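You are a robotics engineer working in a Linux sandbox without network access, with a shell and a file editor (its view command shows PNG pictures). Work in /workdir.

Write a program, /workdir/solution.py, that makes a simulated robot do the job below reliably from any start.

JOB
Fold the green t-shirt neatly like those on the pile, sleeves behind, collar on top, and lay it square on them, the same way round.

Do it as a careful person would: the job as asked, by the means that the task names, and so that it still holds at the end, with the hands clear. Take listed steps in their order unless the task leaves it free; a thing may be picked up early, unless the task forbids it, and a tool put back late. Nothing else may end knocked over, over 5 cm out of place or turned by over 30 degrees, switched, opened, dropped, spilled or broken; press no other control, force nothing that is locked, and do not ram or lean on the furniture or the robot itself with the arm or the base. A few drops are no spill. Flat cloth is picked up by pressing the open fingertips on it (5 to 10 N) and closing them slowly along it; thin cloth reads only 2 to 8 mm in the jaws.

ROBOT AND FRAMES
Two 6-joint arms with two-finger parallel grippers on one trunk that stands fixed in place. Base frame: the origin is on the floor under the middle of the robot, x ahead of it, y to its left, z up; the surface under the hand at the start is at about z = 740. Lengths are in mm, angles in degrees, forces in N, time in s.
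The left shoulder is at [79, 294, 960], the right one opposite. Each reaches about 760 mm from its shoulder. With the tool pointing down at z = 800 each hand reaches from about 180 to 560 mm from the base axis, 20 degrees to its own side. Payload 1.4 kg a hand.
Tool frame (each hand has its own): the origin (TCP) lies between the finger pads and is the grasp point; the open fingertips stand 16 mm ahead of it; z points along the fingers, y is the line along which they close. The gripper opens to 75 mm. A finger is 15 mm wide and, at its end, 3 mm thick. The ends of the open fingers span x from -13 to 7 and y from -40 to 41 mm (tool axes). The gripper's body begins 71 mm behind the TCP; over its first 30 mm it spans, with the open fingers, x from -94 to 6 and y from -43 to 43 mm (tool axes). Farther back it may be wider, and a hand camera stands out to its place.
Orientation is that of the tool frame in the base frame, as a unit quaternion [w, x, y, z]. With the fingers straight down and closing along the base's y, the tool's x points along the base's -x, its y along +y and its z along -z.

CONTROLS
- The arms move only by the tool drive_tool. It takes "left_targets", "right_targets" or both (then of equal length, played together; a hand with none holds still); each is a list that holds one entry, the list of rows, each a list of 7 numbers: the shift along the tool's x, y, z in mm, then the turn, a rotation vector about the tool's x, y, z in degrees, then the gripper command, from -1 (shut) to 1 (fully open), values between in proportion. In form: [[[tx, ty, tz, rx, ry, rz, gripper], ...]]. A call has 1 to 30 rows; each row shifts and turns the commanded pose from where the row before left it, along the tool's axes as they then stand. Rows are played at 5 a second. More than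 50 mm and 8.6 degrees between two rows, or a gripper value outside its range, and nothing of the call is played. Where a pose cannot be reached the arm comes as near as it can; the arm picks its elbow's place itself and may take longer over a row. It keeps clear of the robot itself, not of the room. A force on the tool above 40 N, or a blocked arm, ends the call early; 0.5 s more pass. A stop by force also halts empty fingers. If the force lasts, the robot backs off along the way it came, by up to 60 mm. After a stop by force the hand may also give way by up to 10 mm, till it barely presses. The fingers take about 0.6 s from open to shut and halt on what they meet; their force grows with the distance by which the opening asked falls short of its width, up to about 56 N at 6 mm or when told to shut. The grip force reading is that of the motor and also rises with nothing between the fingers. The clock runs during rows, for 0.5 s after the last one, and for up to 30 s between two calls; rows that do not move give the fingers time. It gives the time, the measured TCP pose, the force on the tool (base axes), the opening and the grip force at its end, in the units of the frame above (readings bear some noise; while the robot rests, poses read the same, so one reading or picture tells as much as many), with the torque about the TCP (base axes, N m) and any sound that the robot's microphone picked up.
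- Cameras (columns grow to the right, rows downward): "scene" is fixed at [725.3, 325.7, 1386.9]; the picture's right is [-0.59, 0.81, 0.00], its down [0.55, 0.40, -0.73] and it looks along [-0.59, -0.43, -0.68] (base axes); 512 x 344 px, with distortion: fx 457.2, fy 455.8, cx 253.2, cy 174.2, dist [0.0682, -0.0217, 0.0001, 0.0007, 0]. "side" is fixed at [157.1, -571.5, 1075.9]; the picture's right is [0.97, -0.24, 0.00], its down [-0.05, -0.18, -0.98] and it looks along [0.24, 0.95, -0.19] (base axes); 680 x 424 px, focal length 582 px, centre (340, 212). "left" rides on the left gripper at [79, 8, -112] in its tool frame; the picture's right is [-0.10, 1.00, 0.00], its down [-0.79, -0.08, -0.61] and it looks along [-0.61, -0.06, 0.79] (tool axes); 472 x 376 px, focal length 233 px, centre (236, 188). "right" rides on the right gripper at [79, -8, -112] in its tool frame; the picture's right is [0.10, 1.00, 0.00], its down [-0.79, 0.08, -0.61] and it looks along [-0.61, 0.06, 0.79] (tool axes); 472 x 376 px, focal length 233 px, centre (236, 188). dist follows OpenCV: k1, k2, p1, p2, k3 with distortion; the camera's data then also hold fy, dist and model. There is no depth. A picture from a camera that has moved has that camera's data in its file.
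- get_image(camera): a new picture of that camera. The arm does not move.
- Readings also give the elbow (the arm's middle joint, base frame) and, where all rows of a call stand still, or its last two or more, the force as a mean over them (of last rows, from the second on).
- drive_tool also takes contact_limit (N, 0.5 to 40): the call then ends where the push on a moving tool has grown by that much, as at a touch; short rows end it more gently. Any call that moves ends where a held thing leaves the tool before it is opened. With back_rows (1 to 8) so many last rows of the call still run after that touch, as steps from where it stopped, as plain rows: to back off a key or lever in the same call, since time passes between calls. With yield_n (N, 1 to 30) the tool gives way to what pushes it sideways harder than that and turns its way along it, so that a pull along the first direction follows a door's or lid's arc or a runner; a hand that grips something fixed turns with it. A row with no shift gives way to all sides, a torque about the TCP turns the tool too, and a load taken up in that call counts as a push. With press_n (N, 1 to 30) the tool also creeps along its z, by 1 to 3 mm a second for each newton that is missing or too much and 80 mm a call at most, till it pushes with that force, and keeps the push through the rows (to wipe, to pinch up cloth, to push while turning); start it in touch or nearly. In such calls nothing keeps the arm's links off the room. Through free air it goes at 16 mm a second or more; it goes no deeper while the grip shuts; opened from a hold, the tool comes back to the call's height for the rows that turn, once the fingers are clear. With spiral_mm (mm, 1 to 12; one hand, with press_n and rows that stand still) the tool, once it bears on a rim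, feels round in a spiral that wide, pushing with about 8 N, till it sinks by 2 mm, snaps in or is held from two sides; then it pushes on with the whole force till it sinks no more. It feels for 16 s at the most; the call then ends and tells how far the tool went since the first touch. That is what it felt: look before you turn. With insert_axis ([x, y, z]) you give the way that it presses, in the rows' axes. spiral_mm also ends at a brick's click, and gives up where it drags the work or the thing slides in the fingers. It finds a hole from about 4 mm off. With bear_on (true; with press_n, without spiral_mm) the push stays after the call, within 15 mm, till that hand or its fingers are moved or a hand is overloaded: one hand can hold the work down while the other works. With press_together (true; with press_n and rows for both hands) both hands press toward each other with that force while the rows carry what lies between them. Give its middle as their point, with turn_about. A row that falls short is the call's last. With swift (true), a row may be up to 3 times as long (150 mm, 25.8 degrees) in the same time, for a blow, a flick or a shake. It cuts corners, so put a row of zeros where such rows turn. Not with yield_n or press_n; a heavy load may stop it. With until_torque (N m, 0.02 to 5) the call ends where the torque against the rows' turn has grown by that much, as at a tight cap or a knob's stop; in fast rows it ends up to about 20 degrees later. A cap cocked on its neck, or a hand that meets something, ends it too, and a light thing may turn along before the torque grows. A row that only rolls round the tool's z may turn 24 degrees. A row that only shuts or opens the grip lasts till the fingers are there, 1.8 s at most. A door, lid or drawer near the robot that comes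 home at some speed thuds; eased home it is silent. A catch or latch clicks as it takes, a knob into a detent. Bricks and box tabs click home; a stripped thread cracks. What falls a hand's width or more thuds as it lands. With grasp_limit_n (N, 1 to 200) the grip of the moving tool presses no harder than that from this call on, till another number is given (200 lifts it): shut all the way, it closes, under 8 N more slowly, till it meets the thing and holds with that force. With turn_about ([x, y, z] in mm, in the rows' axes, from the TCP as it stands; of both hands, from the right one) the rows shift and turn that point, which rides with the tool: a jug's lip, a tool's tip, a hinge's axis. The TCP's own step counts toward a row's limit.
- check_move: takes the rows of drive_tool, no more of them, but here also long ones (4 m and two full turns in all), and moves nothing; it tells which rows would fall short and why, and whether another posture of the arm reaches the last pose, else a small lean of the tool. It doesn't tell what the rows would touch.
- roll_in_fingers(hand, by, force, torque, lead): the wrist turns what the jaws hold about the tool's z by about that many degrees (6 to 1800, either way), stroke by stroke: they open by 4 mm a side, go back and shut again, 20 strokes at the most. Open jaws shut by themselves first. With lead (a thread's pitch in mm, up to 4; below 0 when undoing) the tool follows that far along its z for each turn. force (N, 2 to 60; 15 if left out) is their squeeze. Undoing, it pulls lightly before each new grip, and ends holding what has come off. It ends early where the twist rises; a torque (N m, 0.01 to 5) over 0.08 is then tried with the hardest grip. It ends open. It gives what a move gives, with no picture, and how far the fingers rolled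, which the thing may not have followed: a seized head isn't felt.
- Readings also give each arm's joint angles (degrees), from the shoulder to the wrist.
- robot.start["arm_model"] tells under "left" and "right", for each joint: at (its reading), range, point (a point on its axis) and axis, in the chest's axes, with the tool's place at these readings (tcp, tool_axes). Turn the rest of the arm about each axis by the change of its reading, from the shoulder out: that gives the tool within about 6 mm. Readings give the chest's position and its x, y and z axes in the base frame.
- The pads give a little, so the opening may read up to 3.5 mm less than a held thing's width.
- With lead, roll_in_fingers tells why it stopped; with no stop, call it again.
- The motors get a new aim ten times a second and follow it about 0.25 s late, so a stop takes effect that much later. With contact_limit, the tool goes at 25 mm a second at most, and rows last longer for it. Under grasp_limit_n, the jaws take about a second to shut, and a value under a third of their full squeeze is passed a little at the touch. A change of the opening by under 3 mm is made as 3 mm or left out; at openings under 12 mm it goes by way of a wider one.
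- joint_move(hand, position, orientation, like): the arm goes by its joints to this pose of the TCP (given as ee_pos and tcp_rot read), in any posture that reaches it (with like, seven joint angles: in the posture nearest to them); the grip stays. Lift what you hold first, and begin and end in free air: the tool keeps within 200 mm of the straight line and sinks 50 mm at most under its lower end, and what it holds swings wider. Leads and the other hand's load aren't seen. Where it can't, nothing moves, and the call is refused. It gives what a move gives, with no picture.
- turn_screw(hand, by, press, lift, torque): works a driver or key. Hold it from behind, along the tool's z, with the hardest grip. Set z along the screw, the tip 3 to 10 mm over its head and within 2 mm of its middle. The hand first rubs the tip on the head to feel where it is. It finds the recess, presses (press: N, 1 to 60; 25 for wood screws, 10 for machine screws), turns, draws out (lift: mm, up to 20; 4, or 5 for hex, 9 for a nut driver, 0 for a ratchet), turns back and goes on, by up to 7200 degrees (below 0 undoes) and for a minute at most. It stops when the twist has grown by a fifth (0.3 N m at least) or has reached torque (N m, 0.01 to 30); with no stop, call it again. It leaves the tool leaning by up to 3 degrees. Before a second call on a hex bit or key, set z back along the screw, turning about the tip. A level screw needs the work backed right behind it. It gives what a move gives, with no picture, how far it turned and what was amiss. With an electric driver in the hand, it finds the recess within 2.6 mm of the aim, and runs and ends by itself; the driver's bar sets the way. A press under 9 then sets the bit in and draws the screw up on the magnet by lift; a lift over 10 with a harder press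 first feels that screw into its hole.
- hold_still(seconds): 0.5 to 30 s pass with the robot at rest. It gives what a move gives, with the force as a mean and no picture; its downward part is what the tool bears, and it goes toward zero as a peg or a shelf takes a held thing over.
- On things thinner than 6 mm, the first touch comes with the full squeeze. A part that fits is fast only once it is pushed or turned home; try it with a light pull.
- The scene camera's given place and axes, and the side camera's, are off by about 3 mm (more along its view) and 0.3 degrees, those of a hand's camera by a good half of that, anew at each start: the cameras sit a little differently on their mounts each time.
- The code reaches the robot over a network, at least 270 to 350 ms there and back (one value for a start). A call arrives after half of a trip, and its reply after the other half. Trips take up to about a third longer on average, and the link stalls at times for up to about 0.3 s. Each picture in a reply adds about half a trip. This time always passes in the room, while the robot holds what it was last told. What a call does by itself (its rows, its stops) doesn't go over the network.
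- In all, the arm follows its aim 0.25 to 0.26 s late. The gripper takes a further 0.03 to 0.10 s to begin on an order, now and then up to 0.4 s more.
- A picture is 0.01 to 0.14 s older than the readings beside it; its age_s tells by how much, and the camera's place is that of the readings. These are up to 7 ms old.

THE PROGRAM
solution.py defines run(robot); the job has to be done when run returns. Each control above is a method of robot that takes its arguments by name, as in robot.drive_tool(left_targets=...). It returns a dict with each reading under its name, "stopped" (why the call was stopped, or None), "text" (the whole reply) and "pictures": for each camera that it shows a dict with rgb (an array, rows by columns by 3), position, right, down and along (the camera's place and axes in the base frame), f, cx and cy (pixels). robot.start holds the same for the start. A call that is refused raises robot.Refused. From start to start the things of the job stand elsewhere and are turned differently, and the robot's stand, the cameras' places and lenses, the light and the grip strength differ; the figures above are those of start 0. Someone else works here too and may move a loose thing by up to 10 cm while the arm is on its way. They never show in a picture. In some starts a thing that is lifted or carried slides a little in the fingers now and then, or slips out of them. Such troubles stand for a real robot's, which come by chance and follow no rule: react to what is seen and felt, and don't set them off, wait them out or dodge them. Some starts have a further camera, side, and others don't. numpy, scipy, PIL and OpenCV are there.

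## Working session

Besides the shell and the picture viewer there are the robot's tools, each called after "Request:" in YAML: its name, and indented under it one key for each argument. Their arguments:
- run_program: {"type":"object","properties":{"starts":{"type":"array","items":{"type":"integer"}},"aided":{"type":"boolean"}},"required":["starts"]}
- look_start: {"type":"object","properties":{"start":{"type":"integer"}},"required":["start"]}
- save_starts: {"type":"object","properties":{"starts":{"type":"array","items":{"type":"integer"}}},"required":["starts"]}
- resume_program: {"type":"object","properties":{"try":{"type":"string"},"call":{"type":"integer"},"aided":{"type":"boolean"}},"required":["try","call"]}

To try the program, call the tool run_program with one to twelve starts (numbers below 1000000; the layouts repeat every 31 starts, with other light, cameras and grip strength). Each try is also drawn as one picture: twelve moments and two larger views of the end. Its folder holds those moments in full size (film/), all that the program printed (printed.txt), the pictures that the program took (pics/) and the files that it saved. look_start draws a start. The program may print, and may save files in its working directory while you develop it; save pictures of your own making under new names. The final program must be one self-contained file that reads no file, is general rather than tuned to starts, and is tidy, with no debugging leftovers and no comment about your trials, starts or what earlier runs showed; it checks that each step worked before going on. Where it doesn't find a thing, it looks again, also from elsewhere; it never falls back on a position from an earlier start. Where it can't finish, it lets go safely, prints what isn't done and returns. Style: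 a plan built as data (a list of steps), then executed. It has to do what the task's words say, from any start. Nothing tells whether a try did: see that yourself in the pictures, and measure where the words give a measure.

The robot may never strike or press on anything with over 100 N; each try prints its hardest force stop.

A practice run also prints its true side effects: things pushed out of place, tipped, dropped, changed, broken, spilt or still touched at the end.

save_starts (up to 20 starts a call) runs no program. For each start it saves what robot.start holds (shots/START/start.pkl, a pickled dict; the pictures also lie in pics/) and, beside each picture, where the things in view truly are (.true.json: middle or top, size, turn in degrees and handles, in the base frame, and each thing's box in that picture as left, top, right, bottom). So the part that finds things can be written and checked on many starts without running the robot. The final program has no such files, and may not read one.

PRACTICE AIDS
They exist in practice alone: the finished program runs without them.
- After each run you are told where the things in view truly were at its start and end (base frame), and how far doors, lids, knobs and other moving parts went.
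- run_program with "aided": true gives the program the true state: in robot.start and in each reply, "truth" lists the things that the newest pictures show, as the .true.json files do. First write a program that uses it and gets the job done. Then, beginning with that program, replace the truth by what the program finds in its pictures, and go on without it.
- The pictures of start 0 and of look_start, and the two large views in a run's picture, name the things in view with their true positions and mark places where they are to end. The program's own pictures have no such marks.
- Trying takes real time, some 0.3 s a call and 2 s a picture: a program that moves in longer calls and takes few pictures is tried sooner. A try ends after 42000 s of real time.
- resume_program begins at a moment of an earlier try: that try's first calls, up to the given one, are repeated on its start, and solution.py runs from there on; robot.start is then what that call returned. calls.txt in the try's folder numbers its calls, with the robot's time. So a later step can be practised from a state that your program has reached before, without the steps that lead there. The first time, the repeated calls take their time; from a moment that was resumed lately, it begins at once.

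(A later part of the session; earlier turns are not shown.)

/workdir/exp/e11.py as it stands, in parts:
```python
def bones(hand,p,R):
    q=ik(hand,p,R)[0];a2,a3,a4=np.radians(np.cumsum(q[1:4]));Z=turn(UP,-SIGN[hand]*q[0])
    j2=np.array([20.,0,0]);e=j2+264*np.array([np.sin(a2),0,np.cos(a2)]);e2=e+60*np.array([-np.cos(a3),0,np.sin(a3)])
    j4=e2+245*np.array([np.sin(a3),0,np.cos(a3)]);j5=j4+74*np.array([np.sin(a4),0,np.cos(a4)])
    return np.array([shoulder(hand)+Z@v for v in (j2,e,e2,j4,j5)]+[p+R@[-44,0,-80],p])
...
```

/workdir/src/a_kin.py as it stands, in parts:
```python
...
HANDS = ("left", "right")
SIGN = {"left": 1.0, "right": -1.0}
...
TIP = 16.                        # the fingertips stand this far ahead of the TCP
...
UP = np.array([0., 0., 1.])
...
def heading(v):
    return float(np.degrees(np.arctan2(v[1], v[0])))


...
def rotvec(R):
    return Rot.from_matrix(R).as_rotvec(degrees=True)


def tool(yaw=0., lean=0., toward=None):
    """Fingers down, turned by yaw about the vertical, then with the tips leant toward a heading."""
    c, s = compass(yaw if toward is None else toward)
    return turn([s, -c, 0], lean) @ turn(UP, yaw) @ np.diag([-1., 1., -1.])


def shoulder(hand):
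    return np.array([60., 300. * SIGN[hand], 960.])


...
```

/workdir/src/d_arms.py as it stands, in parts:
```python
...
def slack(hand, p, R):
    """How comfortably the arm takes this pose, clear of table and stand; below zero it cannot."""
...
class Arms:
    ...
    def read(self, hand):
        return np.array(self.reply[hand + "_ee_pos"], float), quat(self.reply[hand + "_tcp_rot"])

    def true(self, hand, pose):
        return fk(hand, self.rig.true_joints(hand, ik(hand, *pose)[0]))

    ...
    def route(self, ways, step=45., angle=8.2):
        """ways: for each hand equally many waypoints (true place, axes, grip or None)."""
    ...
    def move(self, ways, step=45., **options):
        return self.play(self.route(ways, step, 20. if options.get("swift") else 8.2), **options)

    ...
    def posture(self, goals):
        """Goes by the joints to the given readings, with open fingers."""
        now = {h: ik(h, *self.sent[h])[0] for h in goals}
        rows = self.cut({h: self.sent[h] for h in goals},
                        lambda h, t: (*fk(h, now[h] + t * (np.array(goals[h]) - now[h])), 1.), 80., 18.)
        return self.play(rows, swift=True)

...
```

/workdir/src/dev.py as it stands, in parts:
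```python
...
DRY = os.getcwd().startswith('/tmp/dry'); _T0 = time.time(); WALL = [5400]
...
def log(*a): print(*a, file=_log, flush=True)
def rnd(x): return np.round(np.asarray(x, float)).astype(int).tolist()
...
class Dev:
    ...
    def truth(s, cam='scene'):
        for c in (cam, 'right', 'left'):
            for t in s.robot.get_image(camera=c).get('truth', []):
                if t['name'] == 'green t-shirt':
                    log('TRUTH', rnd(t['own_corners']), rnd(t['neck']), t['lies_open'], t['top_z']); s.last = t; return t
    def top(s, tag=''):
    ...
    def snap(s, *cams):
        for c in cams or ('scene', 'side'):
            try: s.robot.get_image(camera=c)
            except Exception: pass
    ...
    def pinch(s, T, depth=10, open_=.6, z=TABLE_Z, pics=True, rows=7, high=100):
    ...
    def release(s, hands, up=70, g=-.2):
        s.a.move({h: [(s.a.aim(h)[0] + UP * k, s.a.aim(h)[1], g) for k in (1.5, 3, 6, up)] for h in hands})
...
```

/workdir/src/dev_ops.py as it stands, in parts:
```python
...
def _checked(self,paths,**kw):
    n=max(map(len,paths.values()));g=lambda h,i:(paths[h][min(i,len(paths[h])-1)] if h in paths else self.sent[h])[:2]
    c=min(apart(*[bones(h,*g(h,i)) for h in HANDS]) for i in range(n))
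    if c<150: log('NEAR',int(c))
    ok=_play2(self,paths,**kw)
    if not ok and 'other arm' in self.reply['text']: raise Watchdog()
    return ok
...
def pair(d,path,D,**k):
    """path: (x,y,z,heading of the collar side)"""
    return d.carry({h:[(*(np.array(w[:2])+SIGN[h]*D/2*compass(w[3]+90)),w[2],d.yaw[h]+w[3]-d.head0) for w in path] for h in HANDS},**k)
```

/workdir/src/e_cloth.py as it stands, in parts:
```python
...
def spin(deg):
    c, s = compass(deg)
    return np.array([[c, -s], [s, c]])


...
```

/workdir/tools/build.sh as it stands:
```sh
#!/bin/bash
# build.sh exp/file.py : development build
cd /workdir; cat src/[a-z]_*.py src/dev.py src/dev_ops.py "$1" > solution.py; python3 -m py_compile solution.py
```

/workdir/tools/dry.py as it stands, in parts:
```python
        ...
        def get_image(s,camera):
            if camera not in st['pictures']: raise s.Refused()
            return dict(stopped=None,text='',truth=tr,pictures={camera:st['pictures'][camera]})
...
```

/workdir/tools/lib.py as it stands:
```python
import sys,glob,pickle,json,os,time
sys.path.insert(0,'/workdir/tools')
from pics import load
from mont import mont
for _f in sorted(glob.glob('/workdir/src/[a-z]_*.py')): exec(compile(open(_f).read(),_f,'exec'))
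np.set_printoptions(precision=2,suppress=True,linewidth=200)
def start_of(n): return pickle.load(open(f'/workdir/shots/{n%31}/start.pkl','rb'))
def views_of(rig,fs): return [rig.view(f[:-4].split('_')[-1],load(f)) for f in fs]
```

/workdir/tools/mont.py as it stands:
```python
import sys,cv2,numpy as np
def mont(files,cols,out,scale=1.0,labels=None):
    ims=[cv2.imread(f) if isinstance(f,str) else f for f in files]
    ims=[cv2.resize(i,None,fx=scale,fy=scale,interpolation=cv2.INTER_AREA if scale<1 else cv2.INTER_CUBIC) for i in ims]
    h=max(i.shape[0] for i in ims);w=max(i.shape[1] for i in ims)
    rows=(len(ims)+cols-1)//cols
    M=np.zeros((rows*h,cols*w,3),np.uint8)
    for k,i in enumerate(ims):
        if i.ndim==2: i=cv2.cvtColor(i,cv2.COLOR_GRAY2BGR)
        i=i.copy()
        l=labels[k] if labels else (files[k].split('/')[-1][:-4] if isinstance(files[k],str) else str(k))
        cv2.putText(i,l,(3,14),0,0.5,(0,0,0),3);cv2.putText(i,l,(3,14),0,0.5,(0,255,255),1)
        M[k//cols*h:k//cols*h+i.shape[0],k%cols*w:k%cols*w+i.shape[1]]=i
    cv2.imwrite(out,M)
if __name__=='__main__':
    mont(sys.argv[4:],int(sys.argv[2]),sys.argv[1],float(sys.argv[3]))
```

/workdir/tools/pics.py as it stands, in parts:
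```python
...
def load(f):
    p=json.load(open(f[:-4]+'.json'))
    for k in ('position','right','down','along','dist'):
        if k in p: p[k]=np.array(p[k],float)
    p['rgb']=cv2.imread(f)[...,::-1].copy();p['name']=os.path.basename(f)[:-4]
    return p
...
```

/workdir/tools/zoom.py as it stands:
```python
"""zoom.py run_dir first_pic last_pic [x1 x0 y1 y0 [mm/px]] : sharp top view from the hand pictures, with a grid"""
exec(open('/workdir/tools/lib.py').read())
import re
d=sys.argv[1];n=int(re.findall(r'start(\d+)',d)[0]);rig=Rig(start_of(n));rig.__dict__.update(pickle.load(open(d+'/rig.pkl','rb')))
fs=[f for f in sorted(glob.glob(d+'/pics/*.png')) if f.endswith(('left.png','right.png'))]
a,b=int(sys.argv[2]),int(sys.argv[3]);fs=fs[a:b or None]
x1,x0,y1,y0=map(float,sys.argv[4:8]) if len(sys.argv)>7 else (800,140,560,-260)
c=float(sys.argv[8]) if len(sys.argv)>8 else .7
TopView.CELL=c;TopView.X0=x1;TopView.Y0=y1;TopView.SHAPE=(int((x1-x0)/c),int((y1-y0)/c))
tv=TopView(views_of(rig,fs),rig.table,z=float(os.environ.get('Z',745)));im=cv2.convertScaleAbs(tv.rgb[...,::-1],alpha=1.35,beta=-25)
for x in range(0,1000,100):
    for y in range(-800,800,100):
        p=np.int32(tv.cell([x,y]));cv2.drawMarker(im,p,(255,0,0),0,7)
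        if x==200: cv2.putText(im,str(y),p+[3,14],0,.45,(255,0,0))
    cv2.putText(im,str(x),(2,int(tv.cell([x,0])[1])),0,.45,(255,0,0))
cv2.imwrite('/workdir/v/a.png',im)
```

```bash
cd /workdir; cat runs/021_start0/log.txt | cut -c1-230; python3 tools/mont.py v/b.png 4 .6 $(ls runs/021_start0/pics/*.png | head -8); python3 tools/zoom.py runs/021_start0 -7 0 700 200 560 -260 .8
```

```text
resumed 017_start0 154.8 [[2, 0, -1], [4, 0, -2]] {'left': 1.0, 'right': 1.0}
TEST 22 0.2
pinch left [335, 420] asked 0 yaw -1 lean 0.0
pinch right [490, -60] asked 0 yaw 0 lean 5.0
157.4s real   2 rows 7  | l [338, 418, 821] lean 0 err [3, -2, 4] F [0, -1, 2] gap 45.0 | r [489, -61, 818] lean 7 err [0, -1, 2] F [8, 2, 0] gap 45.0
159.0s real  12 rows 3 ['stops so far: 1, the hardest at 59 N', 'stopped in row 3 (left hand): the force on the tool passed its limit at 59 N (the readings are from after the '] | l [340, 419, 763] lean 0 err [6, -1, 29] F [1, 1, 
161.5s real  56 rows 8 ['stops so far: 1, the hardest at 59 N'] | l [340, 420, 760] lean 0 err [6, 0, 26] F [0, -3, 19] gap 6.1 | r [494, -57, 759] lean 6 err [6, 3, 25] F [-7, -3, 6] gap 2.7
163.2s real  49 rows 2 ['stops so far: 1, the hardest at 59 N'] | l [332, 417, 774] lean 1 err [-3, -3, -7] F [3, 0, -2] gap 2.9 | r [487, -61, 770] lean 4 err [-2, -1, -11] F [-1, -1, -2] gap 2.7
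165.8s real  35 rows 4 ['stops so far: 1, the hardest at 59 N'] | l [332, 417, 814] lean 0 err [-3, -3, -7] F [0, -1, -2] gap 44.6 | r [485, -62, 810] lean 4 err [-3, -2, -11] F [-2, -2, -2] gap 44.6
TEST 10 1.0
pinch left [505, 420] asked 0 yaw 0 lean 0.0
pinch right [340, -60] asked 0 yaw 0 lean 0.0
167.2s real   1 rows 3 ['stops so far: 1, the hardest at 59 N'] | l [503, 422, 818] lean 0 err [-2, 2, 2] F [-11, -2, 1] gap 74.7 | r [341, -62, 811] lean 0 err [1, -2, -5] F [6, 3, -2] gap 74.7
168.7s real  16 rows 3 ['stops so far: 1, the hardest at 59 N'] | l [508, 421, 761] lean 0 err [3, 2, 15] F [-1, 0, 5] gap 74.9 | r [344, -58, 761] lean 0 err [4, 2, 15] F [-2, -3, 7] gap 74.5
171.7s real 106 rows 8 ['stops so far: 1, the hardest at 59 N'] | l [507, 421, 761] lean 0 err [2, 1, 15] F [0, 0, 6] gap 5.5 | r [345, -53, 760] lean 1 err [5, 7, 14] F [-3, -2, 6] gap 5.9
172.7s real  31 rows 1 ['stops so far: 1, the hardest at 59 N'] | l [495, 419, 766] lean 2 err [-10, -1, -14] F [7, 2, -3] gap 5.3 | r [339, -57, 772] lean 0 err [-1, 3, -9] F [4, 3, -3] gap 5.9
175.3s real  39 rows 4 ['stops so far: 1, the hardest at 59 N'] | l [499, 418, 808] lean 1 err [-6, -2, -13] F [0, 0, -3] gap 45.4 | r [337, -62, 813] lean 1 err [-3, -2, -8] F [-1, 0, -4] gap 44.8
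TEST 22 1.0
pinch left [505, 290] asked 0 yaw -1 lean 0.0
pinch right [490, 60] asked 0 yaw 0 lean 25.0
176.8s real   1 rows 3 ['stops so far: 1, the hardest at 59 N'] | l [501, 290, 808] lean 1 err [-4, 0, -8] F [8, 0, -1] gap 75.0 | r [485, 60, 817] lean 24 err [1, 0, 2] F [-12, -11, -1] gap 74.9
178.5s real  17 rows 3 ['stops so far: 2, the hardest at 59 N', 'stopped in row 3 (left hand): the force on the tool passed its limit at 52 N (the readings are from after the '] | l [511, 290, 763] lean 1 err [6, 0, 29] F [0, 0, 1
181.0s real  67 rows 8 ['stops so far: 2, the hardest at 59 N'] | l [512, 283, 761] lean 2 err [7, -7, 26] F [-1, -1, 10] gap 6.8 | r [495, 80, 761] lean 28 err [12, 20, 29] F [-1, 0, 5] gap 6.5
182.2s real  37 rows 2 ['stops so far: 2, the hardest at 59 N'] | l [499, 279, 768] lean 2 err [-6, -11, -13] F [6, -2, -3] gap 6.7 | r [480, 75, 771] lean 25 err [-3, 15, -8] F [4, 6, -3] gap 6.3
184.9s real  42 rows 4 ['stops so far: 2, the hardest at 59 N'] | l [500, 286, 810] lean 1 err [-5, -4, -11] F [-2, 0, -3] gap 44.6 | r [476, 59, 807] lean 23 err [-8, -1, -12] F [2, 2, -2] gap 45.2
TEST 32 0.2
pinch left [335, 290] asked 0 yaw -2 lean 0.0
pinch right [335, 60] asked 0 yaw 2 lean 0.0
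186.4s real   4 rows 3 ['stops so far: 2, the hardest at 59 N'] | l [335, 289, 813] lean 1 err [-1, -1, -2] F [5, -1, -1] gap 44.6 | r [336, 58, 811] lean 0 err [1, -2, -5] F [1, 1, 0] gap 45.2
188.0s real  16 rows 3 ['stops so far: 3, the hardest at 59 N', 'stopped in row 3 (right hand): the force on the tool passed its limit at 56 N (the readings are from after the'] | l [340, 288, 762] lean 0 err [5, -2, 38] F [3, 0, 
190.5s real  81 rows 8 ['stops so far: 3, the hardest at 59 N'] | l [341, 288, 759] lean 0 err [7, -2, 35] F [-2, -1, 31] gap 4.9 | r [340, 70, 759] lean 2 err [5, 10, 35] F [-1, -2, 11] gap 2.1
191.7s real  38 rows 2 ['stops so far: 3, the hardest at 59 N'] | l [338, 285, 778] lean 1 err [3, -5, -4] F [5, 0, -2] gap 4.2 | r [333, 65, 769] lean 1 err [-2, 6, -12] F [2, 3, -4] gap 2.1
194.4s real  36 rows 4 ['stops so far: 3, the hardest at 59 N'] | l [331, 288, 815] lean 0 err [-4, -2, -6] F [0, 1, -4] gap 45.0 | r [330, 58, 810] lean 1 err [-5, -2, -11] F [2, 2, -2] gap 44.6
196.4s real   1 rows 6 ['stops so far: 3, the hardest at 59 N'] | l [404, 262, 1088] lean 17 err [-2, -3, -7] F [-5, 1, -6] gap 75.0 | r [401, -253, 1092] lean 15 err [5, 2, -2] F [5, 1, 5] gap 74.7
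198.6s real   1 rows 2 ['stops so far: 3, the hardest at 59 N'] | l [396, 198, 1117] lean 26 err [-1, 0, -6] F [0, -1, -2] gap 75.0 | r [392, -201, 1112] lean 24 err [2, 0, -5] F [1, 0, 0] gap 74.7
200.8s real   1 rows 2 ['stops so far: 3, the hardest at 59 N'] | l [380, 96, 1118] lean 25 err [-7, 1, -2] F [-6, 2, -7] gap 75.0 | r [380, -105, 1108] lean 21 err [-2, -1, -3] F [-7, -2, -6] gap 74.7
TRUTH [[492, 461, 742], [362, 458, 742], [465, -29, 759], [373, 19, 741]] [466, -126, 742] 0.44 781.0
wall 796
```

View /workdir/v/b.png

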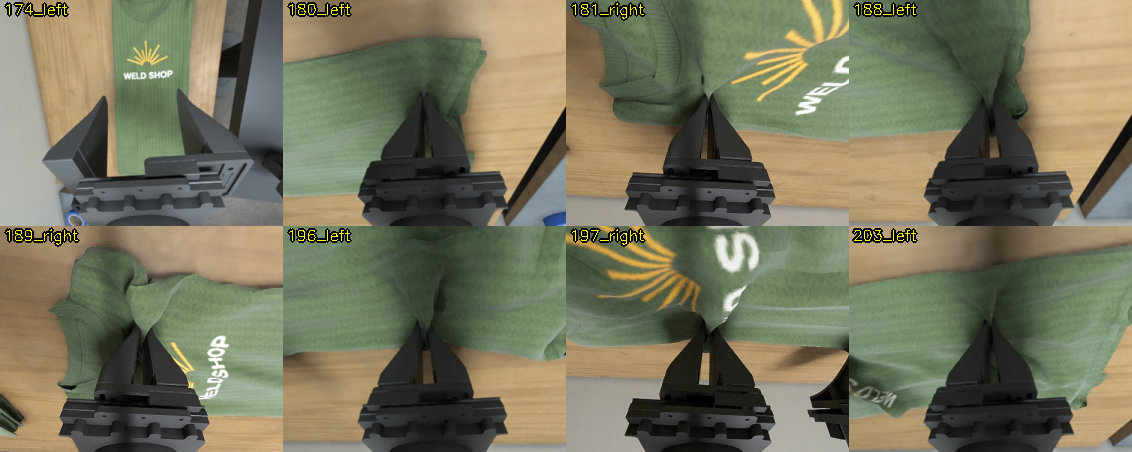

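View /workdir/v/a.png

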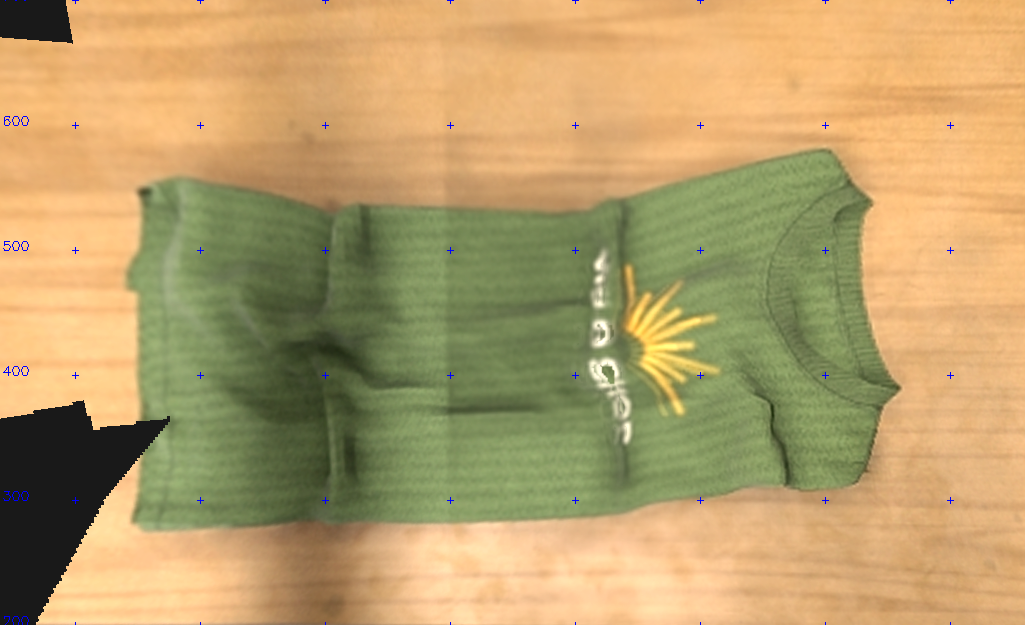

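```bash
cd /workdir
cat > exp/e13.py <<'EOF'
def pile(d):
    out={}
    for c in ('right','scene','side'):
        for t in d.robot.get_image(camera=c).get('truth',[]):
            if t['name'].startswith('folded'): out[int(t['centre'][2])]=(rnd(t['centre']),t['yaw'])
    log('PILE',out)
@guarded
def run(robot):
    WALL[0]=1200
    d=Dev(robot,'017_start0');a=d.a
    a.posture({'left':[-25,5,75,84,90,60],'right':[-15,5,75,84,90,0]});pile(d)
    R=tool(0,10);P=lambda x,y,z,R=R:(np.array([x,y,z])-TIP*R[:,2],R,1.)
    a.move({'right':[P(490,-434,850)]});a.move({'right':[P(490,-434,795),P(490,-434,783),P(490,-434,773),P(490,-434,763)]})
    a.move({'right':[P(430,-404,763)]},20.);a.move({'right':[P(430,-404,850)]})
    a.posture({'right':[-15,5,75,84,90,0]});pile(d)
    R=tool(6,30);P=lambda x,y,z,R=R:(np.array([x,y,z])-TIP*R[:,2],R,1.)
    a.move({'right':[P(235,-425,850)]});a.move({'right':[P(235,-425,770),P(235,-425,752)]})
    a.move({'right':[P(320,-416,752)]},15.);a.move({'right':[P(300,-418,755),P(290,-418,850)]})
    a.posture({'right':[-15,5,75,84,90,0]});pile(d)
EOF
python3 - <<'EOF'
import json,glob
t=json.load(open(glob.glob('/workdir/shots/0/**/*right.true.json',recursive=True)[0]));print(t)
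EOF
tools/build.sh exp/e13.py; python3 tools/dry.py 0; cat /tmp/dry/x_start0/log.txt
```

```text
{'time_s': 0.0, 'things': [{'name': 'green t-shirt', 'centre': [424.0, 78.0, 761.0], 'corners': [[355.0, -146.0, 750.0], [509.0, -30.0, 753.0], [542.0, 249.0, 741.0], [332.0, 219.0, 746.0]], 'top_z': 818.0, 'own_corners': [[334.0, 193.0, 741.0], [448.0, 83.0, 745.0], [302.0, 122.0, 744.0], [417.0, 260.0, 741.0]], 'lies_open': 0.24, 'neck': [537.0, 116.0, 741.0], 'box': [190, 114, 434, 234]}]}
0 sim 19 cpu 0.1 3 slack
resumed 017_start0 0.0 [[0, 0, 0], [0, 0, 0]] {'left': 1.0, 'right': 1.0}
  1.8s real   0 rows 5 [''] | l [372, 395, 1092] lean 17 err [0, 0, 0] F [0, 0, -2] gap 75.0 | r [343, -380, 1081] lean 15 err [0, 0, 0] F [1, 0, 0] gap 75.0
PILE {}
  4.0s real   0 rows 7 [''] | r [487, -434, 866] lean 9 err [0, 0, 0] F [1, 0, 0] gap 75.0
  5.8s real   0 rows 5 [''] | r [487, -434, 779] lean 9 err [0, 0, 0] F [1, 0, 0] gap 75.0
  7.4s real   0 rows 4 [''] | r [427, -404, 779] lean 9 err [0, 0, 0] F [1, 0, 0] gap 75.0
  8.6s real   0 rows 2 [''] | r [427, -404, 866] lean 9 err [0, 0, 0] F [1, 0, 0] gap 75.0
 10.2s real   0 rows 4 [''] | r [343, -380, 1081] lean 15 err [0, 0, 0] F [1, 0, 0] gap 75.0
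PILE {}
 12.2s real   0 rows 6 [''] | r [227, -426, 864] lean 29 err [0, 0, 0] F [1, 0, 0] gap 75.0
 13.6s real   0 rows 3 ['SLACK right [ 233. -425.  767.]'] | r [227, -426, 766] lean 29 err [0, 0, 0] F [1, 0, 0] gap 75.0
 15.6s real   0 rows 6 ['SLACK right [ 318. -414.  767.]'] | r [312, -417, 766] lean 29 err [0, 0, 0] F [1, 0, 0] gap 75.0
 17.2s real   0 rows 4 ['SLACK right [ 294. -417.  802.]'] | r [282, -419, 864] lean 29 err [0, 0, 0] F [1, 0, 0] gap 75.0
 18.6s real   0 rows 3 [''] | r [343, -380, 1081] lean 15 err [0, 0, 0] F [1, 0, 0] gap 75.0
PILE {}
wall 0
```

```bash
cd /workdir; python3 - <<'EOF'
s=open('exp/e13.py').read()
s=s[:s.index("    a.move({'right':[P(430,-404,763)]}")]+'''    a.move({'right':[P(440,-494,763)]},20.);a.move({'right':[P(440,-494,850)]})
    a.posture({'right':[-15,5,75,84,90,0]});pile(d)
    R=tool(-84,20);P=lambda x,y,z,R=R:(np.array([x,y,z])-TIP*R[:,2],R,1.)
    a.move({'right':[P(465,-262,850)]});a.move({'right':[P(465,-262,770),P(465,-262,753)]})
    a.move({'right':[P(478,-390,753)]},15.);a.move({'right':[P(476,-370,757),P(475,-360,850)]})
    a.posture({'right':[-15,5,75,84,90,0]});pile(d)
'''
open('exp/e13.py','w').write(s)
EOF
tools/build.sh exp/e13.py; python3 tools/dry.py 0; grep -E "SLACK|Error" /tmp/dry/x_start0/log.txt
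```

```text
0 sim 20 cpu 0.1 0 slack
```

Request:
resume_program:
  try: "017_start0"
  call: 143
  aided: true

```text
start 0: the program ran to its end; ended at 180 s after 20 calls; force stops 0; side effects: tee pile was pushed out of place; picture: runs/022_start0/film.png
truly, at the start (base frame, mm): green t-shirt middle [424.0, 78.0, 761.0], its own corners (two of the hem, then the upper outer ends) [[334.0, 193.0, 741.0], [448.0, 83.0, 745.0], [302.0, 122.0, 744.0], [417.0, 260.0, 741.0]], the middle of its top edge [537.0, 116.0, 741.0], 24% lying open
truly, at the end (base frame, mm): green t-shirt middle [415.0, 129.0, 747.0], its own corners (two of the hem, then the upper outer ends) [[483.0, 496.0, 742.0], [366.0, 477.0, 742.0], [440.0, -67.0, 756.0], [359.0, 1.0, 741.0]], the middle of its top edge [433.0, -171.0, 742.0], 52% lying open; folded green t-shirt middle [489.0, -519.0, 769.0], turned -83.0 degrees; folded green t-shirt middle [491.0, -495.0, 749.0], turned -86.0 degrees
```

```bash
cd /workdir; cat runs/022_start0/log.txt | cut -c1-230; python3 tools/mont.py v/a.png 3 .7 runs/022_start0/pics/*_{right,scene}.png
```

```text
resumed 017_start0 154.8 [[2, 0, -1], [4, 0, -2]] {'left': 1.0, 'right': 1.0}
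156.8s real   1 rows 5  | l [376, 394, 1091] lean 17 err [4, -1, -1] F [4, 1, 3] gap 75.0 | r [347, -379, 1080] lean 14 err [4, 1, -2] F [2, -1, 0] gap 75.0
PILE {769: ([508, -434, 769], -84.0), 749: ([511, -424, 749], -86.0)}
160.4s real   2 rows 7  | r [484, -431, 869] lean 9 err [-4, 3, 3] F [-9, 3, -1] gap 75.0
162.3s real   2 rows 5  | r [492, -436, 794] lean 11 err [5, -2, 15] F [1, 1, 4] gap 74.9
163.9s real   3 rows 4  | r [463, -487, 794] lean 14 err [25, 7, 16] F [5, 2, 6] gap 74.7
165.1s real   2 rows 2  | r [438, -491, 859] lean 9 err [1, 4, -6] F [-2, 1, -2] gap 75.0
166.8s real   2 rows 4  | r [345, -382, 1079] lean 15 err [2, -2, -3] F [-3, 1, -4] gap 75.0
PILE {769: ([483, -482, 769], -85.0), 749: ([487, -473, 749], -88.0)}
170.8s real   2 rows 9  | r [461, -258, 868] lean 19 err [-3, -1, 3] F [-3, 0, 1] gap 75.0
172.2s real   1 rows 3  | r [468, -256, 776] lean 19 err [4, 1, 8] F [2, 0, 1] gap 75.0
174.9s real   3 rows 9  | r [477, -371, 777] lean 17 err [0, 14, 9] F [-6, 4, 4] gap 75.0
176.6s real   2 rows 4  | r [472, -355, 858] lean 19 err [-2, 0, -7] F [-4, -1, -2] gap 75.0
178.2s real   2 rows 4  | r [345, -381, 1078] lean 15 err [3, -1, -3] F [-4, 4, -6] gap 75.0
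PILE {769: ([489, -519, 769], -83.0), 749: ([491, -495, 749], -86.0)}
wall 28
```

```bash
cd /workdir
cat > /tmp/t.py <<'EOF'
exec(open('/workdir/src/a_kin.py').read());exec(open('/workdir/src/d_arms.py').read())
src=open('/workdir/exp/e11.py').read();exec(src[:src.index('@guarded')])
import pickle,re
from scipy.optimize import differential_evolution
o=pickle.load(open('runs/019_start0/meet.pkl','rb'))
G=[('up',0,1),('fore',2,3),('wr',3,4)]
T=[[(-44,0,-140),(-44,0,-110)],[(-44,25,-85),(-44,-25,-85)],[(-75,0,-85),(-10,0,-85)],[(-20,25,-40),(-20,-25,-40)],[(0,35,5),(0,-35,5)],[(79,0,-112),(85,0,-120)]]
def pts(h,p,R):
    B=bones(h,p,R);return np.array([np.linspace(B[a],B[b],8) for _,a,b in G]+[np.linspace(p+R@t[0],p+R@t[1],8) for t in T])
D=[];m=[];sh=[]
for P,R,s,t in o:
    if t!='every row is in reach' and 'other arm' not in t: continue
    A,B=[pts(h,P[h],R[h]) for h in HANDS];D.append(np.linalg.norm(A[:,None,:,None]-B[None,:,None],axis=-1).min((2,3)));m.append('other arm' in t)
D=np.array(D);m=np.array(m)
gapf=lambda r:(D-r[:,None]-r).min((1,2))
f=lambda r:np.log1p(np.exp(np.clip(np.where(m,1,-1)*gapf(r)/3,-30,30))).sum()
r=differential_evolution(f,[(0,90)]*9,seed=0,maxiter=150,tol=1e-3).x;g=gapf(r)
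print(r.round(),f(r));print('hit',np.sort(g[m])[::-1][:15].round());print('free',np.sort(g[~m])[:15].round())
EOF
python3 /tmp/t.py
```

```text
[44. 52. 70. 19. 17.  0.  0.  7.  3.] 99.75743738413625
hit [32. 25. 23. 21. 20. 13. 10.  8.  8.  7.  3.  2.  2.  1.  0.]
free [-13. -13. -11.  -8.  -7.  -6.  -5.  -5.  -5.  -3.  -1.  -1.  -0.  -0.
   0.]
```

```bash
cd /workdir; cat > exp/e14.py <<'EOF'
def clear(d,ways):
    if DRY: return True
    rows={}
    for h,path in d.a.route(ways,150.,20.).items():
        p0,R0=d.a.sent[h];rows[h+'_targets']=[[]]
        for p,R,g in path: rows[h+'_targets'][0].append([float(v) for v in (*R0.T@(p-p0),*rotvec(R0.T@R),g)]);p0,R0=p,R
    t=d.robot.check_move(**rows)['text'];log('check',t[:150]);return 'short' not in t
@guarded
def run(robot):
    WALL[0]=2400
    d=Dev(robot,'017_start0');a=d.a;d.head0=-90;d.period=360
    d.pinch({'right':((330,165),0)},open_=1.)
    Rr=tool(10,45,80)
    a.move({'right':[(np.array([330,155,770.]),Rr,None)]})
    for yaw,lean in ((0,0),(0,-10),(-15,0),(-25,10),(-35,20)):
        R=tool(yaw,lean);p=np.array([502,165,740.])-TIP*R[:,2]
        if clear(d,{'left':[(p+UP*100,R,1.),(p-UP*10,R,1.)]}): break
    d.grasp_tool=lambda *k:(yaw,lean)
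    d.pinch({'left':((502,165),0)},open_=1.)
    D=180
    a.move({'left':[(np.array([504,165,810.]),tool(yaw,15,-40),None),(np.array([504,130,880.]),tool(0,25,-50),None)],'right':[(np.array([328,165,810.]),Rr,None),(np.array([328,115,880.]),tool(15,40,75),None)]});d.snap()
    pair(d,[(420,40,1020,-70),(450,30,1100,-45)],D);d.snap()
    pair(d,[(540,90,1140,-15),(630,120,1135,0)],D);d.snap();d.truth()
    pair(d,[(610,120,1075,0),(335,120,800,0),(300,120,778,0)],D);d.snap()
    d.release(HANDS,g=0);d.top()
EOF
tools/build.sh exp/e14.py; python3 tools/dry.py 0; cat /tmp/dry/x_start0/log.txt
```

```text
0 sim 33 cpu 0.6 0 slack
resumed 017_start0 0.0 [[0, 0, 0], [0, 0, 0]] {'left': 1.0, 'right': 1.0}
  1.8s real   0 rows 5 [''] | l [372, 395, 1092] lean 17 err [0, 0, 0] F [0, 0, -2] gap 75.0
pinch right [330, 165] asked 0 yaw 0 lean 20.0
  3.4s real   0 rows 4 [''] | r [325, 165, 855] lean 23 err [0, 0, 0] F [1, 0, 0] gap 75.0
  5.0s real   0 rows 4 [''] | r [325, 165, 745] lean 19 err [0, 0, 0] F [1, 0, 0] gap 75.0
  7.4s real   0 rows 8 [''] | r [325, 165, 745] lean 19 err [0, 0, 0] F [1, 0, 0] gap 6.0
  9.4s real   0 rows 6 [''] | r [330, 155, 770] lean 45 err [0, 0, 0] F [1, 0, 0] gap 6.0
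pinch left [502, 165] asked 0 yaw 0 lean 0
 11.2s real   0 rows 5 [''] | l [502, 165, 856] lean 0 err [0, 0, 0] F [0, 0, -2] gap 75.0
 12.8s real   0 rows 4 [''] | l [502, 165, 746] lean 0 err [0, 0, 0] F [0, 0, -2] gap 75.0
 15.2s real   0 rows 8 [''] | l [502, 165, 746] lean 0 err [0, 0, 0] F [0, 0, -2] gap 6.0
 16.8s real   0 rows 4 [''] | l [504, 130, 880] lean 24 err [0, 0, 0] F [0, 0, -2] gap 6.0 | r [328, 115, 880] lean 40 err [0, 0, 0] F [1, 0, 0] gap 6.0
 19.6s real   0 rows 10 [''] | l [514, 94, 1100] lean 35 err [0, 0, 0] F [0, 0, -2] gap 6.0 | r [386, -34, 1100] lean 40 err [0, 0, 0] F [1, 0, 0] gap 6.0
 22.6s real   0 rows 11 [''] | l [630, 210, 1135] lean 48 err [0, 0, 0] F [0, 0, -2] gap 6.0 | r [630, 30, 1135] lean 75 err [0, 0, 0] F [1, 0, 0] gap 6.0
TRUTH [[334, 193, 741], [448, 83, 745], [302, 122, 744], [417, 260, 741]] [537, 116, 741] 0.24 818.0
 26.0s real   0 rows 13 [''] | l [300, 210, 778] lean 17 err [0, 0, 0] F [0, 0, -2] gap 6.0 | r [300, 30, 778] lean 35 err [0, 0, 0] F [1, 0, 0] gap 6.0
 27.8s real   0 rows 5 [''] | l [300, 210, 848] lean 17 err [0, 0, 0] F [0, 0, -2] gap 37.5 | r [300, 30, 848] lean 35 err [0, 0, 0] F [1, 0, 0] gap 37.5
 30.8s real   0 rows 11 [''] | l [406, 265, 1095] lean 17 err [0, 0, 0] F [0, 0, -2] gap 75.0 | r [396, -255, 1093] lean 15 err [0, 0, 0] F [1, 0, 0] gap 75.0
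 32.0s real   0 rows 2 [''] | l [397, 198, 1123] lean 26 err [0, 0, 0] F [0, 0, -2] gap 75.0 | r [389, -201, 1118] lean 25 err [0, 0, 0] F [1, 0, 0] gap 75.0
 33.2s real   0 rows 2 [''] | l [387, 95, 1120] lean 25 err [0, 0, 0] F [0, 0, -2] gap 75.0 | r [383, -104, 1111] lean 22 err [0, 0, 0] F [1, 0, 0] gap 75.0
TRUTH [[334, 193, 741], [448, 83, 745], [302, 122, 744], [417, 260, 741]] [537, 116, 741] 0.24 818.0
wall 0
```

Request:
resume_program:
  try: "017_start0"
  call: 143
  aided: true

```text
start 0: the program ran to its end; ended at 200 s after 37 calls; force stops 0; side effects: none; picture: runs/023_start0/film.png
truly, at the start (base frame, mm): green t-shirt middle [424.0, 78.0, 761.0], its own corners (two of the hem, then the upper outer ends) [[334.0, 193.0, 741.0], [448.0, 83.0, 745.0], [302.0, 122.0, 744.0], [417.0, 260.0, 741.0]], the middle of its top edge [537.0, 116.0, 741.0], 24% lying open
truly, at the end (base frame, mm): green t-shirt middle [450.0, 134.0, 754.0], its own corners (two of the hem, then the upper outer ends) [[590.0, 207.0, 743.0], [573.0, 87.0, 742.0], [551.0, 131.0, 749.0], [523.0, 156.0, 748.0]], the middle of its top edge [627.0, 161.0, 742.0], 29% lying open
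```

```bash
cd /workdir; cat runs/023_start0/log.txt | cut -c1-230; python3 tools/mont.py v/b.png 4 .6 runs/023_start0/pics/*_{side,scene}.png;  python3 tools/zoom.py runs/023_start0 -7 0 800 200 460 -260 .8
```

```text
resumed 017_start0 154.8 [[2, 0, -1], [4, 0, -2]] {'left': 1.0, 'right': 1.0}
156.7s real   1 rows 4  | l [376, 394, 1090] lean 16 err [4, -2, -2] F [2, 1, 1] gap 75.0
pinch right [330, 165] asked 0 yaw 0 lean 20.0
158.8s real   1 rows 6  | r [325, 166, 854] lean 23 err [1, 1, -1] F [-6, -12, -3] gap 75.0
160.4s real  10 rows 4  | r [326, 169, 763] lean 20 err [1, 4, 18] F [2, 8, 6] gap 75.0
163.3s real  63 rows 8  | r [329, 174, 763] lean 21 err [4, 9, 18] F [4, 10, 5] gap 6.7
165.8s real  56 rows 6  | r [332, 157, 769] lean 44 err [2, 2, -1] F [4, 5, -2] gap 6.5
check every row is in reach
pinch left [502, 165] asked 0 yaw 0 lean 0
168.0s real  52 rows 5  | l [501, 164, 859] lean 0 err [-1, -1, 3] F [-12, 4, -2] gap 75.0
169.6s real  46 rows 4  | l [506, 160, 762] lean 1 err [5, -5, 16] F [3, -1, 6] gap 75.0
172.5s real  74 rows 8  | l [505, 162, 763] lean 0 err [4, -3, 16] F [4, -2, 5] gap 5.9
174.6s real  52 rows 4  | l [503, 135, 871] lean 23 err [-1, 5, -9] F [2, 0, -2] gap 5.7 | r [330, 118, 879] lean 40 err [2, 3, -1] F [5, 5, 0] gap 6.5
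178.4s real  73 rows 10  | l [513, 91, 1090] lean 33 err [-1, -3, -10] F [1, -2, 0] gap 5.5 | r [386, -35, 1098] lean 40 err [0, -1, -2] F [-8, -2, -7] gap 6.3
182.8s real  88 rows 11  | l [627, 207, 1132] lean 47 err [-3, -3, -3] F [-2, -1, -2] gap 5.5 | r [627, 33, 1133] lean 74 err [-3, 3, -2] F [1, 2, 1] gap 6.3
TRUTH [[623, 196, 809], [658, 105, 843], [641, 130, 878], [619, 146, 894]] [681, 154, 809] 0.07 1155.0
187.9s real  94 rows 13  | l [307, 208, 782] lean 18 err [7, -2, 4] F [3, 0, -1] gap 5.5 | r [305, 34, 784] lean 36 err [5, 4, 6] F [-1, -2, 2] gap 6.3
190.6s real  42 rows 5  | l [298, 210, 845] lean 17 err [-2, 0, -3] F [-1, 0, -3] gap 37.4 | r [300, 27, 842] lean 35 err [0, -3, -6] F [-1, -5, -1] gap 37.2
193.7s real   2 rows 11  | l [406, 263, 1097] lean 17 err [0, -2, 1] F [-5, -1, -6] gap 74.5 | r [398, -253, 1088] lean 14 err [2, 1, -6] F [0, -1, -2] gap 75.0
195.9s real   1 rows 2  | l [397, 199, 1125] lean 26 err [0, 1, 1] F [-8, -2, -7] gap 74.5 | r [391, -203, 1113] lean 24 err [2, -2, -4] F [-2, 1, -3] gap 75.0
198.1s real   1 rows 2  | l [384, 97, 1122] lean 25 err [-3, 2, 3] F [-5, 2, -6] gap 74.5 | r [381, -106, 1111] lean 22 err [-2, -2, -1] F [-6, -2, -6] gap 75.0
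TRUTH [[590, 207, 743], [573, 87, 742], [551, 131, 749], [523, 156, 748]] [627, 161, 742] 0.29 778.0
wall 799
```

View /workdir/v/b.png

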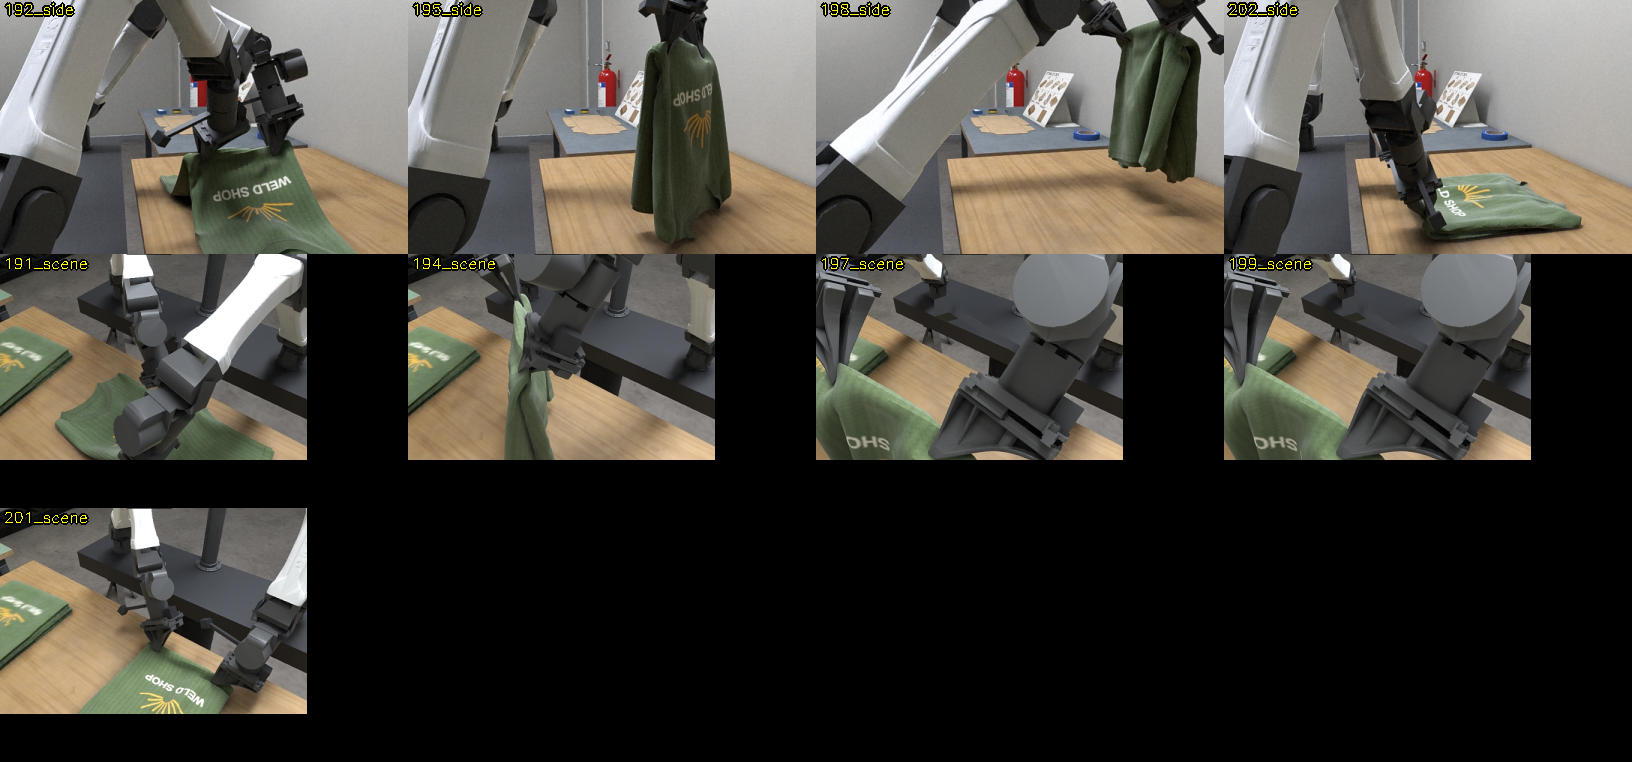

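View /workdir/v/a.png

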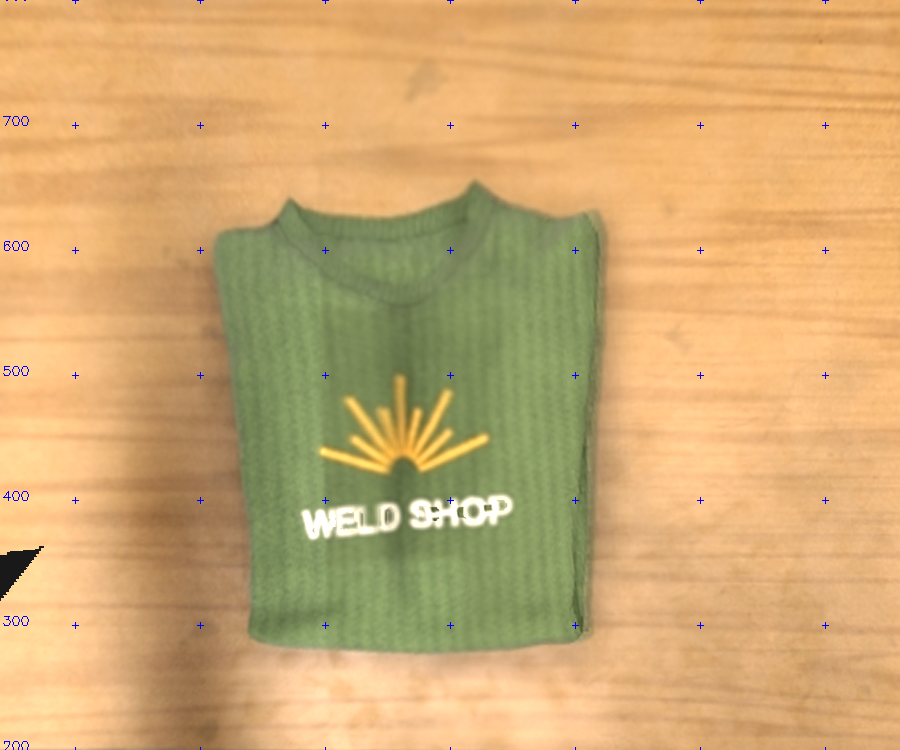

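```bash
cd /workdir
grep -c . runs/023_start0/calls.txt
cat > exp/e15.py <<'EOF'
def pile(d):
    out={}
    for t in d.robot.get_image(camera='right').get('truth',[]):
        if t['name'].startswith('folded'): out[int(t['centre'][2])//20]=np.array([*t['centre'][:2],t['yaw']+90])
    log('PILE',out);return out.get(38,np.array([508,-434,6.]))
@guarded
def run(robot):
    WALL[0]=1200
    d=Dev(robot,'023_start0');a=d.a
    a.posture({'left':[-25,5,75,84,90,60],'right':[-10,5,75,84,90,0]});c=pile(d)
    for off,mv,g,depth in (((0,0),(-50,120),1,16),((120,0),(0,-150),-1,16),((120,0),(0,150),-1,16),((120,0),(0,-150),1,16),((-120,0),(0,150),-1,16),((120,0),(0,-150),-1,10),((120,0),(0,150),-1,25),((-120,0),(0,-150),-1,16)):
        s=c[:2]+spin(c[2])@off;e=s+mv;log('DRAG',off,mv,g,depth)
        def P(xy,z):
            r=np.linalg.norm(xy-[60,-300]);lean=np.clip((r-440)/4.5,0,48);R=tool(heading(xy-[60,-300]),lean);return (np.array([*xy,z])-TIP*R[:,2],R,g)
        a.move({'right':[P(s,850)]},75,swift=True);a.move({'right':[P(s,800),P(s,785),P(s,775),P(s,779-depth)]})
        a.move({'right':[P(s+(e-s)*k/4,779-depth) for k in (1,2,3,4)]},20.);a.move({'right':[P(e,790),P(e,850)]})
        a.posture({'right':[-10,5,75,84,90,0]});c=pile(d)
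    rng=np.random.default_rng(1);out=[]
    for h in HANDS:
        a.posture({k:[-25,5,75,84,90,60] if k!=h else [35,30,60,60,90,0] for k in HANDS});n=0
        for k in range(20000):
            p=rng.uniform([190,-400,755],[380,100,900])*[1,SIGN[h],1];o=heading(p-shoulder(h));R=tool(o+rng.uniform(-60,60),rng.uniform(0,55),o+rng.normal(0,20))
            if slack(h,p,R)<2: continue
            p0,R0=a.sent[h]
            try: t=robot.check_move(**{h+'_targets':[[[float(v) for v in (*R0.T@(p-p0),*rotvec(R0.T@R),1)]]]})['text'] if not DRY else ''
            except robot.Refused as e: t='REFUSED'
            out.append((h,p,R,t));n+=1
            if n>=150: break
    pickle.dump(out,open('trunk.pkl','wb'))
EOF
tools/build.sh exp/e15.py; python3 tools/dry.py 0; grep -E "SLACK|Error|NEAR" /tmp/dry/x_start0/log.txt | cut -c1-200
```

```text
180
0 sim 79 cpu 0.4 0 slack
```

Request:
resume_program:
  try: "023_start0"
  call: 180
  aided: true

```text
start 0: the program ran to its end; ended at 381 s after 352 calls; force stops 0; side effects: tee pile was pushed out of place; picture: runs/024_start0/film.png
truly, at the start (base frame, mm): green t-shirt middle [424.0, 78.0, 761.0], its own corners (two of the hem, then the upper outer ends) [[334.0, 193.0, 741.0], [448.0, 83.0, 745.0], [302.0, 122.0, 744.0], [417.0, 260.0, 741.0]], the middle of its top edge [537.0, 116.0, 741.0], 24% lying open
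truly, at the end (base frame, mm): green t-shirt middle [450.0, 134.0, 754.0], its own corners (two of the hem, then the upper outer ends) [[590.0, 207.0, 743.0], [573.0, 87.0, 742.0], [551.0, 131.0, 749.0], [523.0, 156.0, 748.0]], the middle of its top edge [627.0, 161.0, 742.0], 29% lying open; folded green t-shirt middle [474.0, -328.0, 749.0], turned -64.0 degrees; folded green t-shirt middle [488.0, -344.0, 769.0], turned -77.0 degrees
```

```bash
cd /workdir; grep -E "DRAG|PILE|wall|rows ([5-9]|[0-9][0-9]).*\| r \[[0-9]+, -[0-9]+, 7[0-9][0-9]\]" runs/024_start0/log.txt | cut -c1-150
```

```text
PILE {38: array([ 508., -434.,    6.]), 37: array([ 511., -424.,    4.])}
DRAG (0, 0) (-50, 120) 1 16
205.5s real   2 rows 5  | r [512, -436, 794] lean 7 err [6, -2, 15] F [0, 0, 2] gap 75.0
208.0s real   5 rows 8  | r [479, -329, 793] lean 4 err [22, -15, 14] F [7, -4, 6] gap 74.7
PILE {38: array([ 478., -346.,   17.]), 37: array([ 479., -342.,   14.])}
DRAG (120, 0) (0, -150) -1 16
215.4s real   2 rows 5  | r [592, -314, 794] lean 22 err [5, -3, 16] F [-2, -1, 3] gap 0.0
217.8s real   5 rows 8  | r [595, -451, 795] lean 27 err [9, 8, 18] F [0, 2, 3] gap 0.0
PILE {38: array([ 485., -403.,  -11.]), 37: array([ 493., -375.,    1.])}
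DRAG (120, 0) (0, 150) -1 16
225.2s real   2 rows 5  | r [601, -425, 795] lean 27 err [5, -1, 18] F [-2, 2, 4] gap 0.0
227.6s real   5 rows 8  | r [609, -288, 794] lean 25 err [13, -12, 16] F [0, -3, 3] gap 0.0
PILE {38: array([ 502., -339.,   16.]), 37: array([ 493., -323.,   28.])}
DRAG (120, 0) (0, -150) 1 16
234.9s real   2 rows 5  | r [615, -309, 794] lean 27 err [5, -4, 17] F [1, -1, 4] gap 75.0
237.4s real   5 rows 8  | r [619, -446, 795] lean 32 err [9, 8, 19] F [-5, 2, 3] gap 74.9
PILE {38: array([ 517., -412.,  -11.]), 37: array([ 524., -385.,    1.])}
DRAG (-120, 0) (0, 150) -1 16
244.6s real   2 rows 5  | r [404, -391, 792] lean 1 err [5, -2, 13] F [0, 2, 7] gap 0.0
247.2s real   5 rows 8  | r [403, -256, 792] lean 3 err [4, -17, 12] F [-6, -5, 8] gap 0.0
PILE {38: array([ 492., -329.,  -34.]), 37: array([ 506., -300.,  -22.])}
DRAG (120, 0) (0, -150) -1 10
254.4s real   2 rows 5  | r [590, -395, 796] lean 23 err [4, 0, 12] F [5, 0, 2] gap 0.0
256.8s real   4 rows 8  | r [587, -541, 792] lean 32 err [3, 2, 10] F [4, -3, 1] gap 0.0
PILE {38: array([ 499., -340.,  -37.]), 37: array([ 509., -308.,  -24.])}
DRAG (120, 0) (0, 150) -1 25
264.3s real   2 rows 5  | r [596, -413, 793] lean 25 err [8, -2, 25] F [0, 0, 6] gap 0.0
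266.7s real   4 rows 8  | r [608, -280, 793] lean 26 err [19, -18, 24] F [-3, -3, 5] gap 0.0
PILE {38: array([ 492., -268.,  -10.]), 37: array([ 492., -237.,    3.])}
DRAG (-120, 0) (0, -150) -1 16
274.0s real   2 rows 5  | r [379, -249, 792] lean 1 err [5, -2, 13] F [-4, 0, 9] gap 0.0
276.5s real   4 rows 8  | r [377, -382, 792] lean 3 err [3, 16, 13] F [-2, 4, 7] gap 0.0
PILE {38: array([ 488., -344.,   13.]), 37: array([ 474., -328.,   26.])}
wall 799
```

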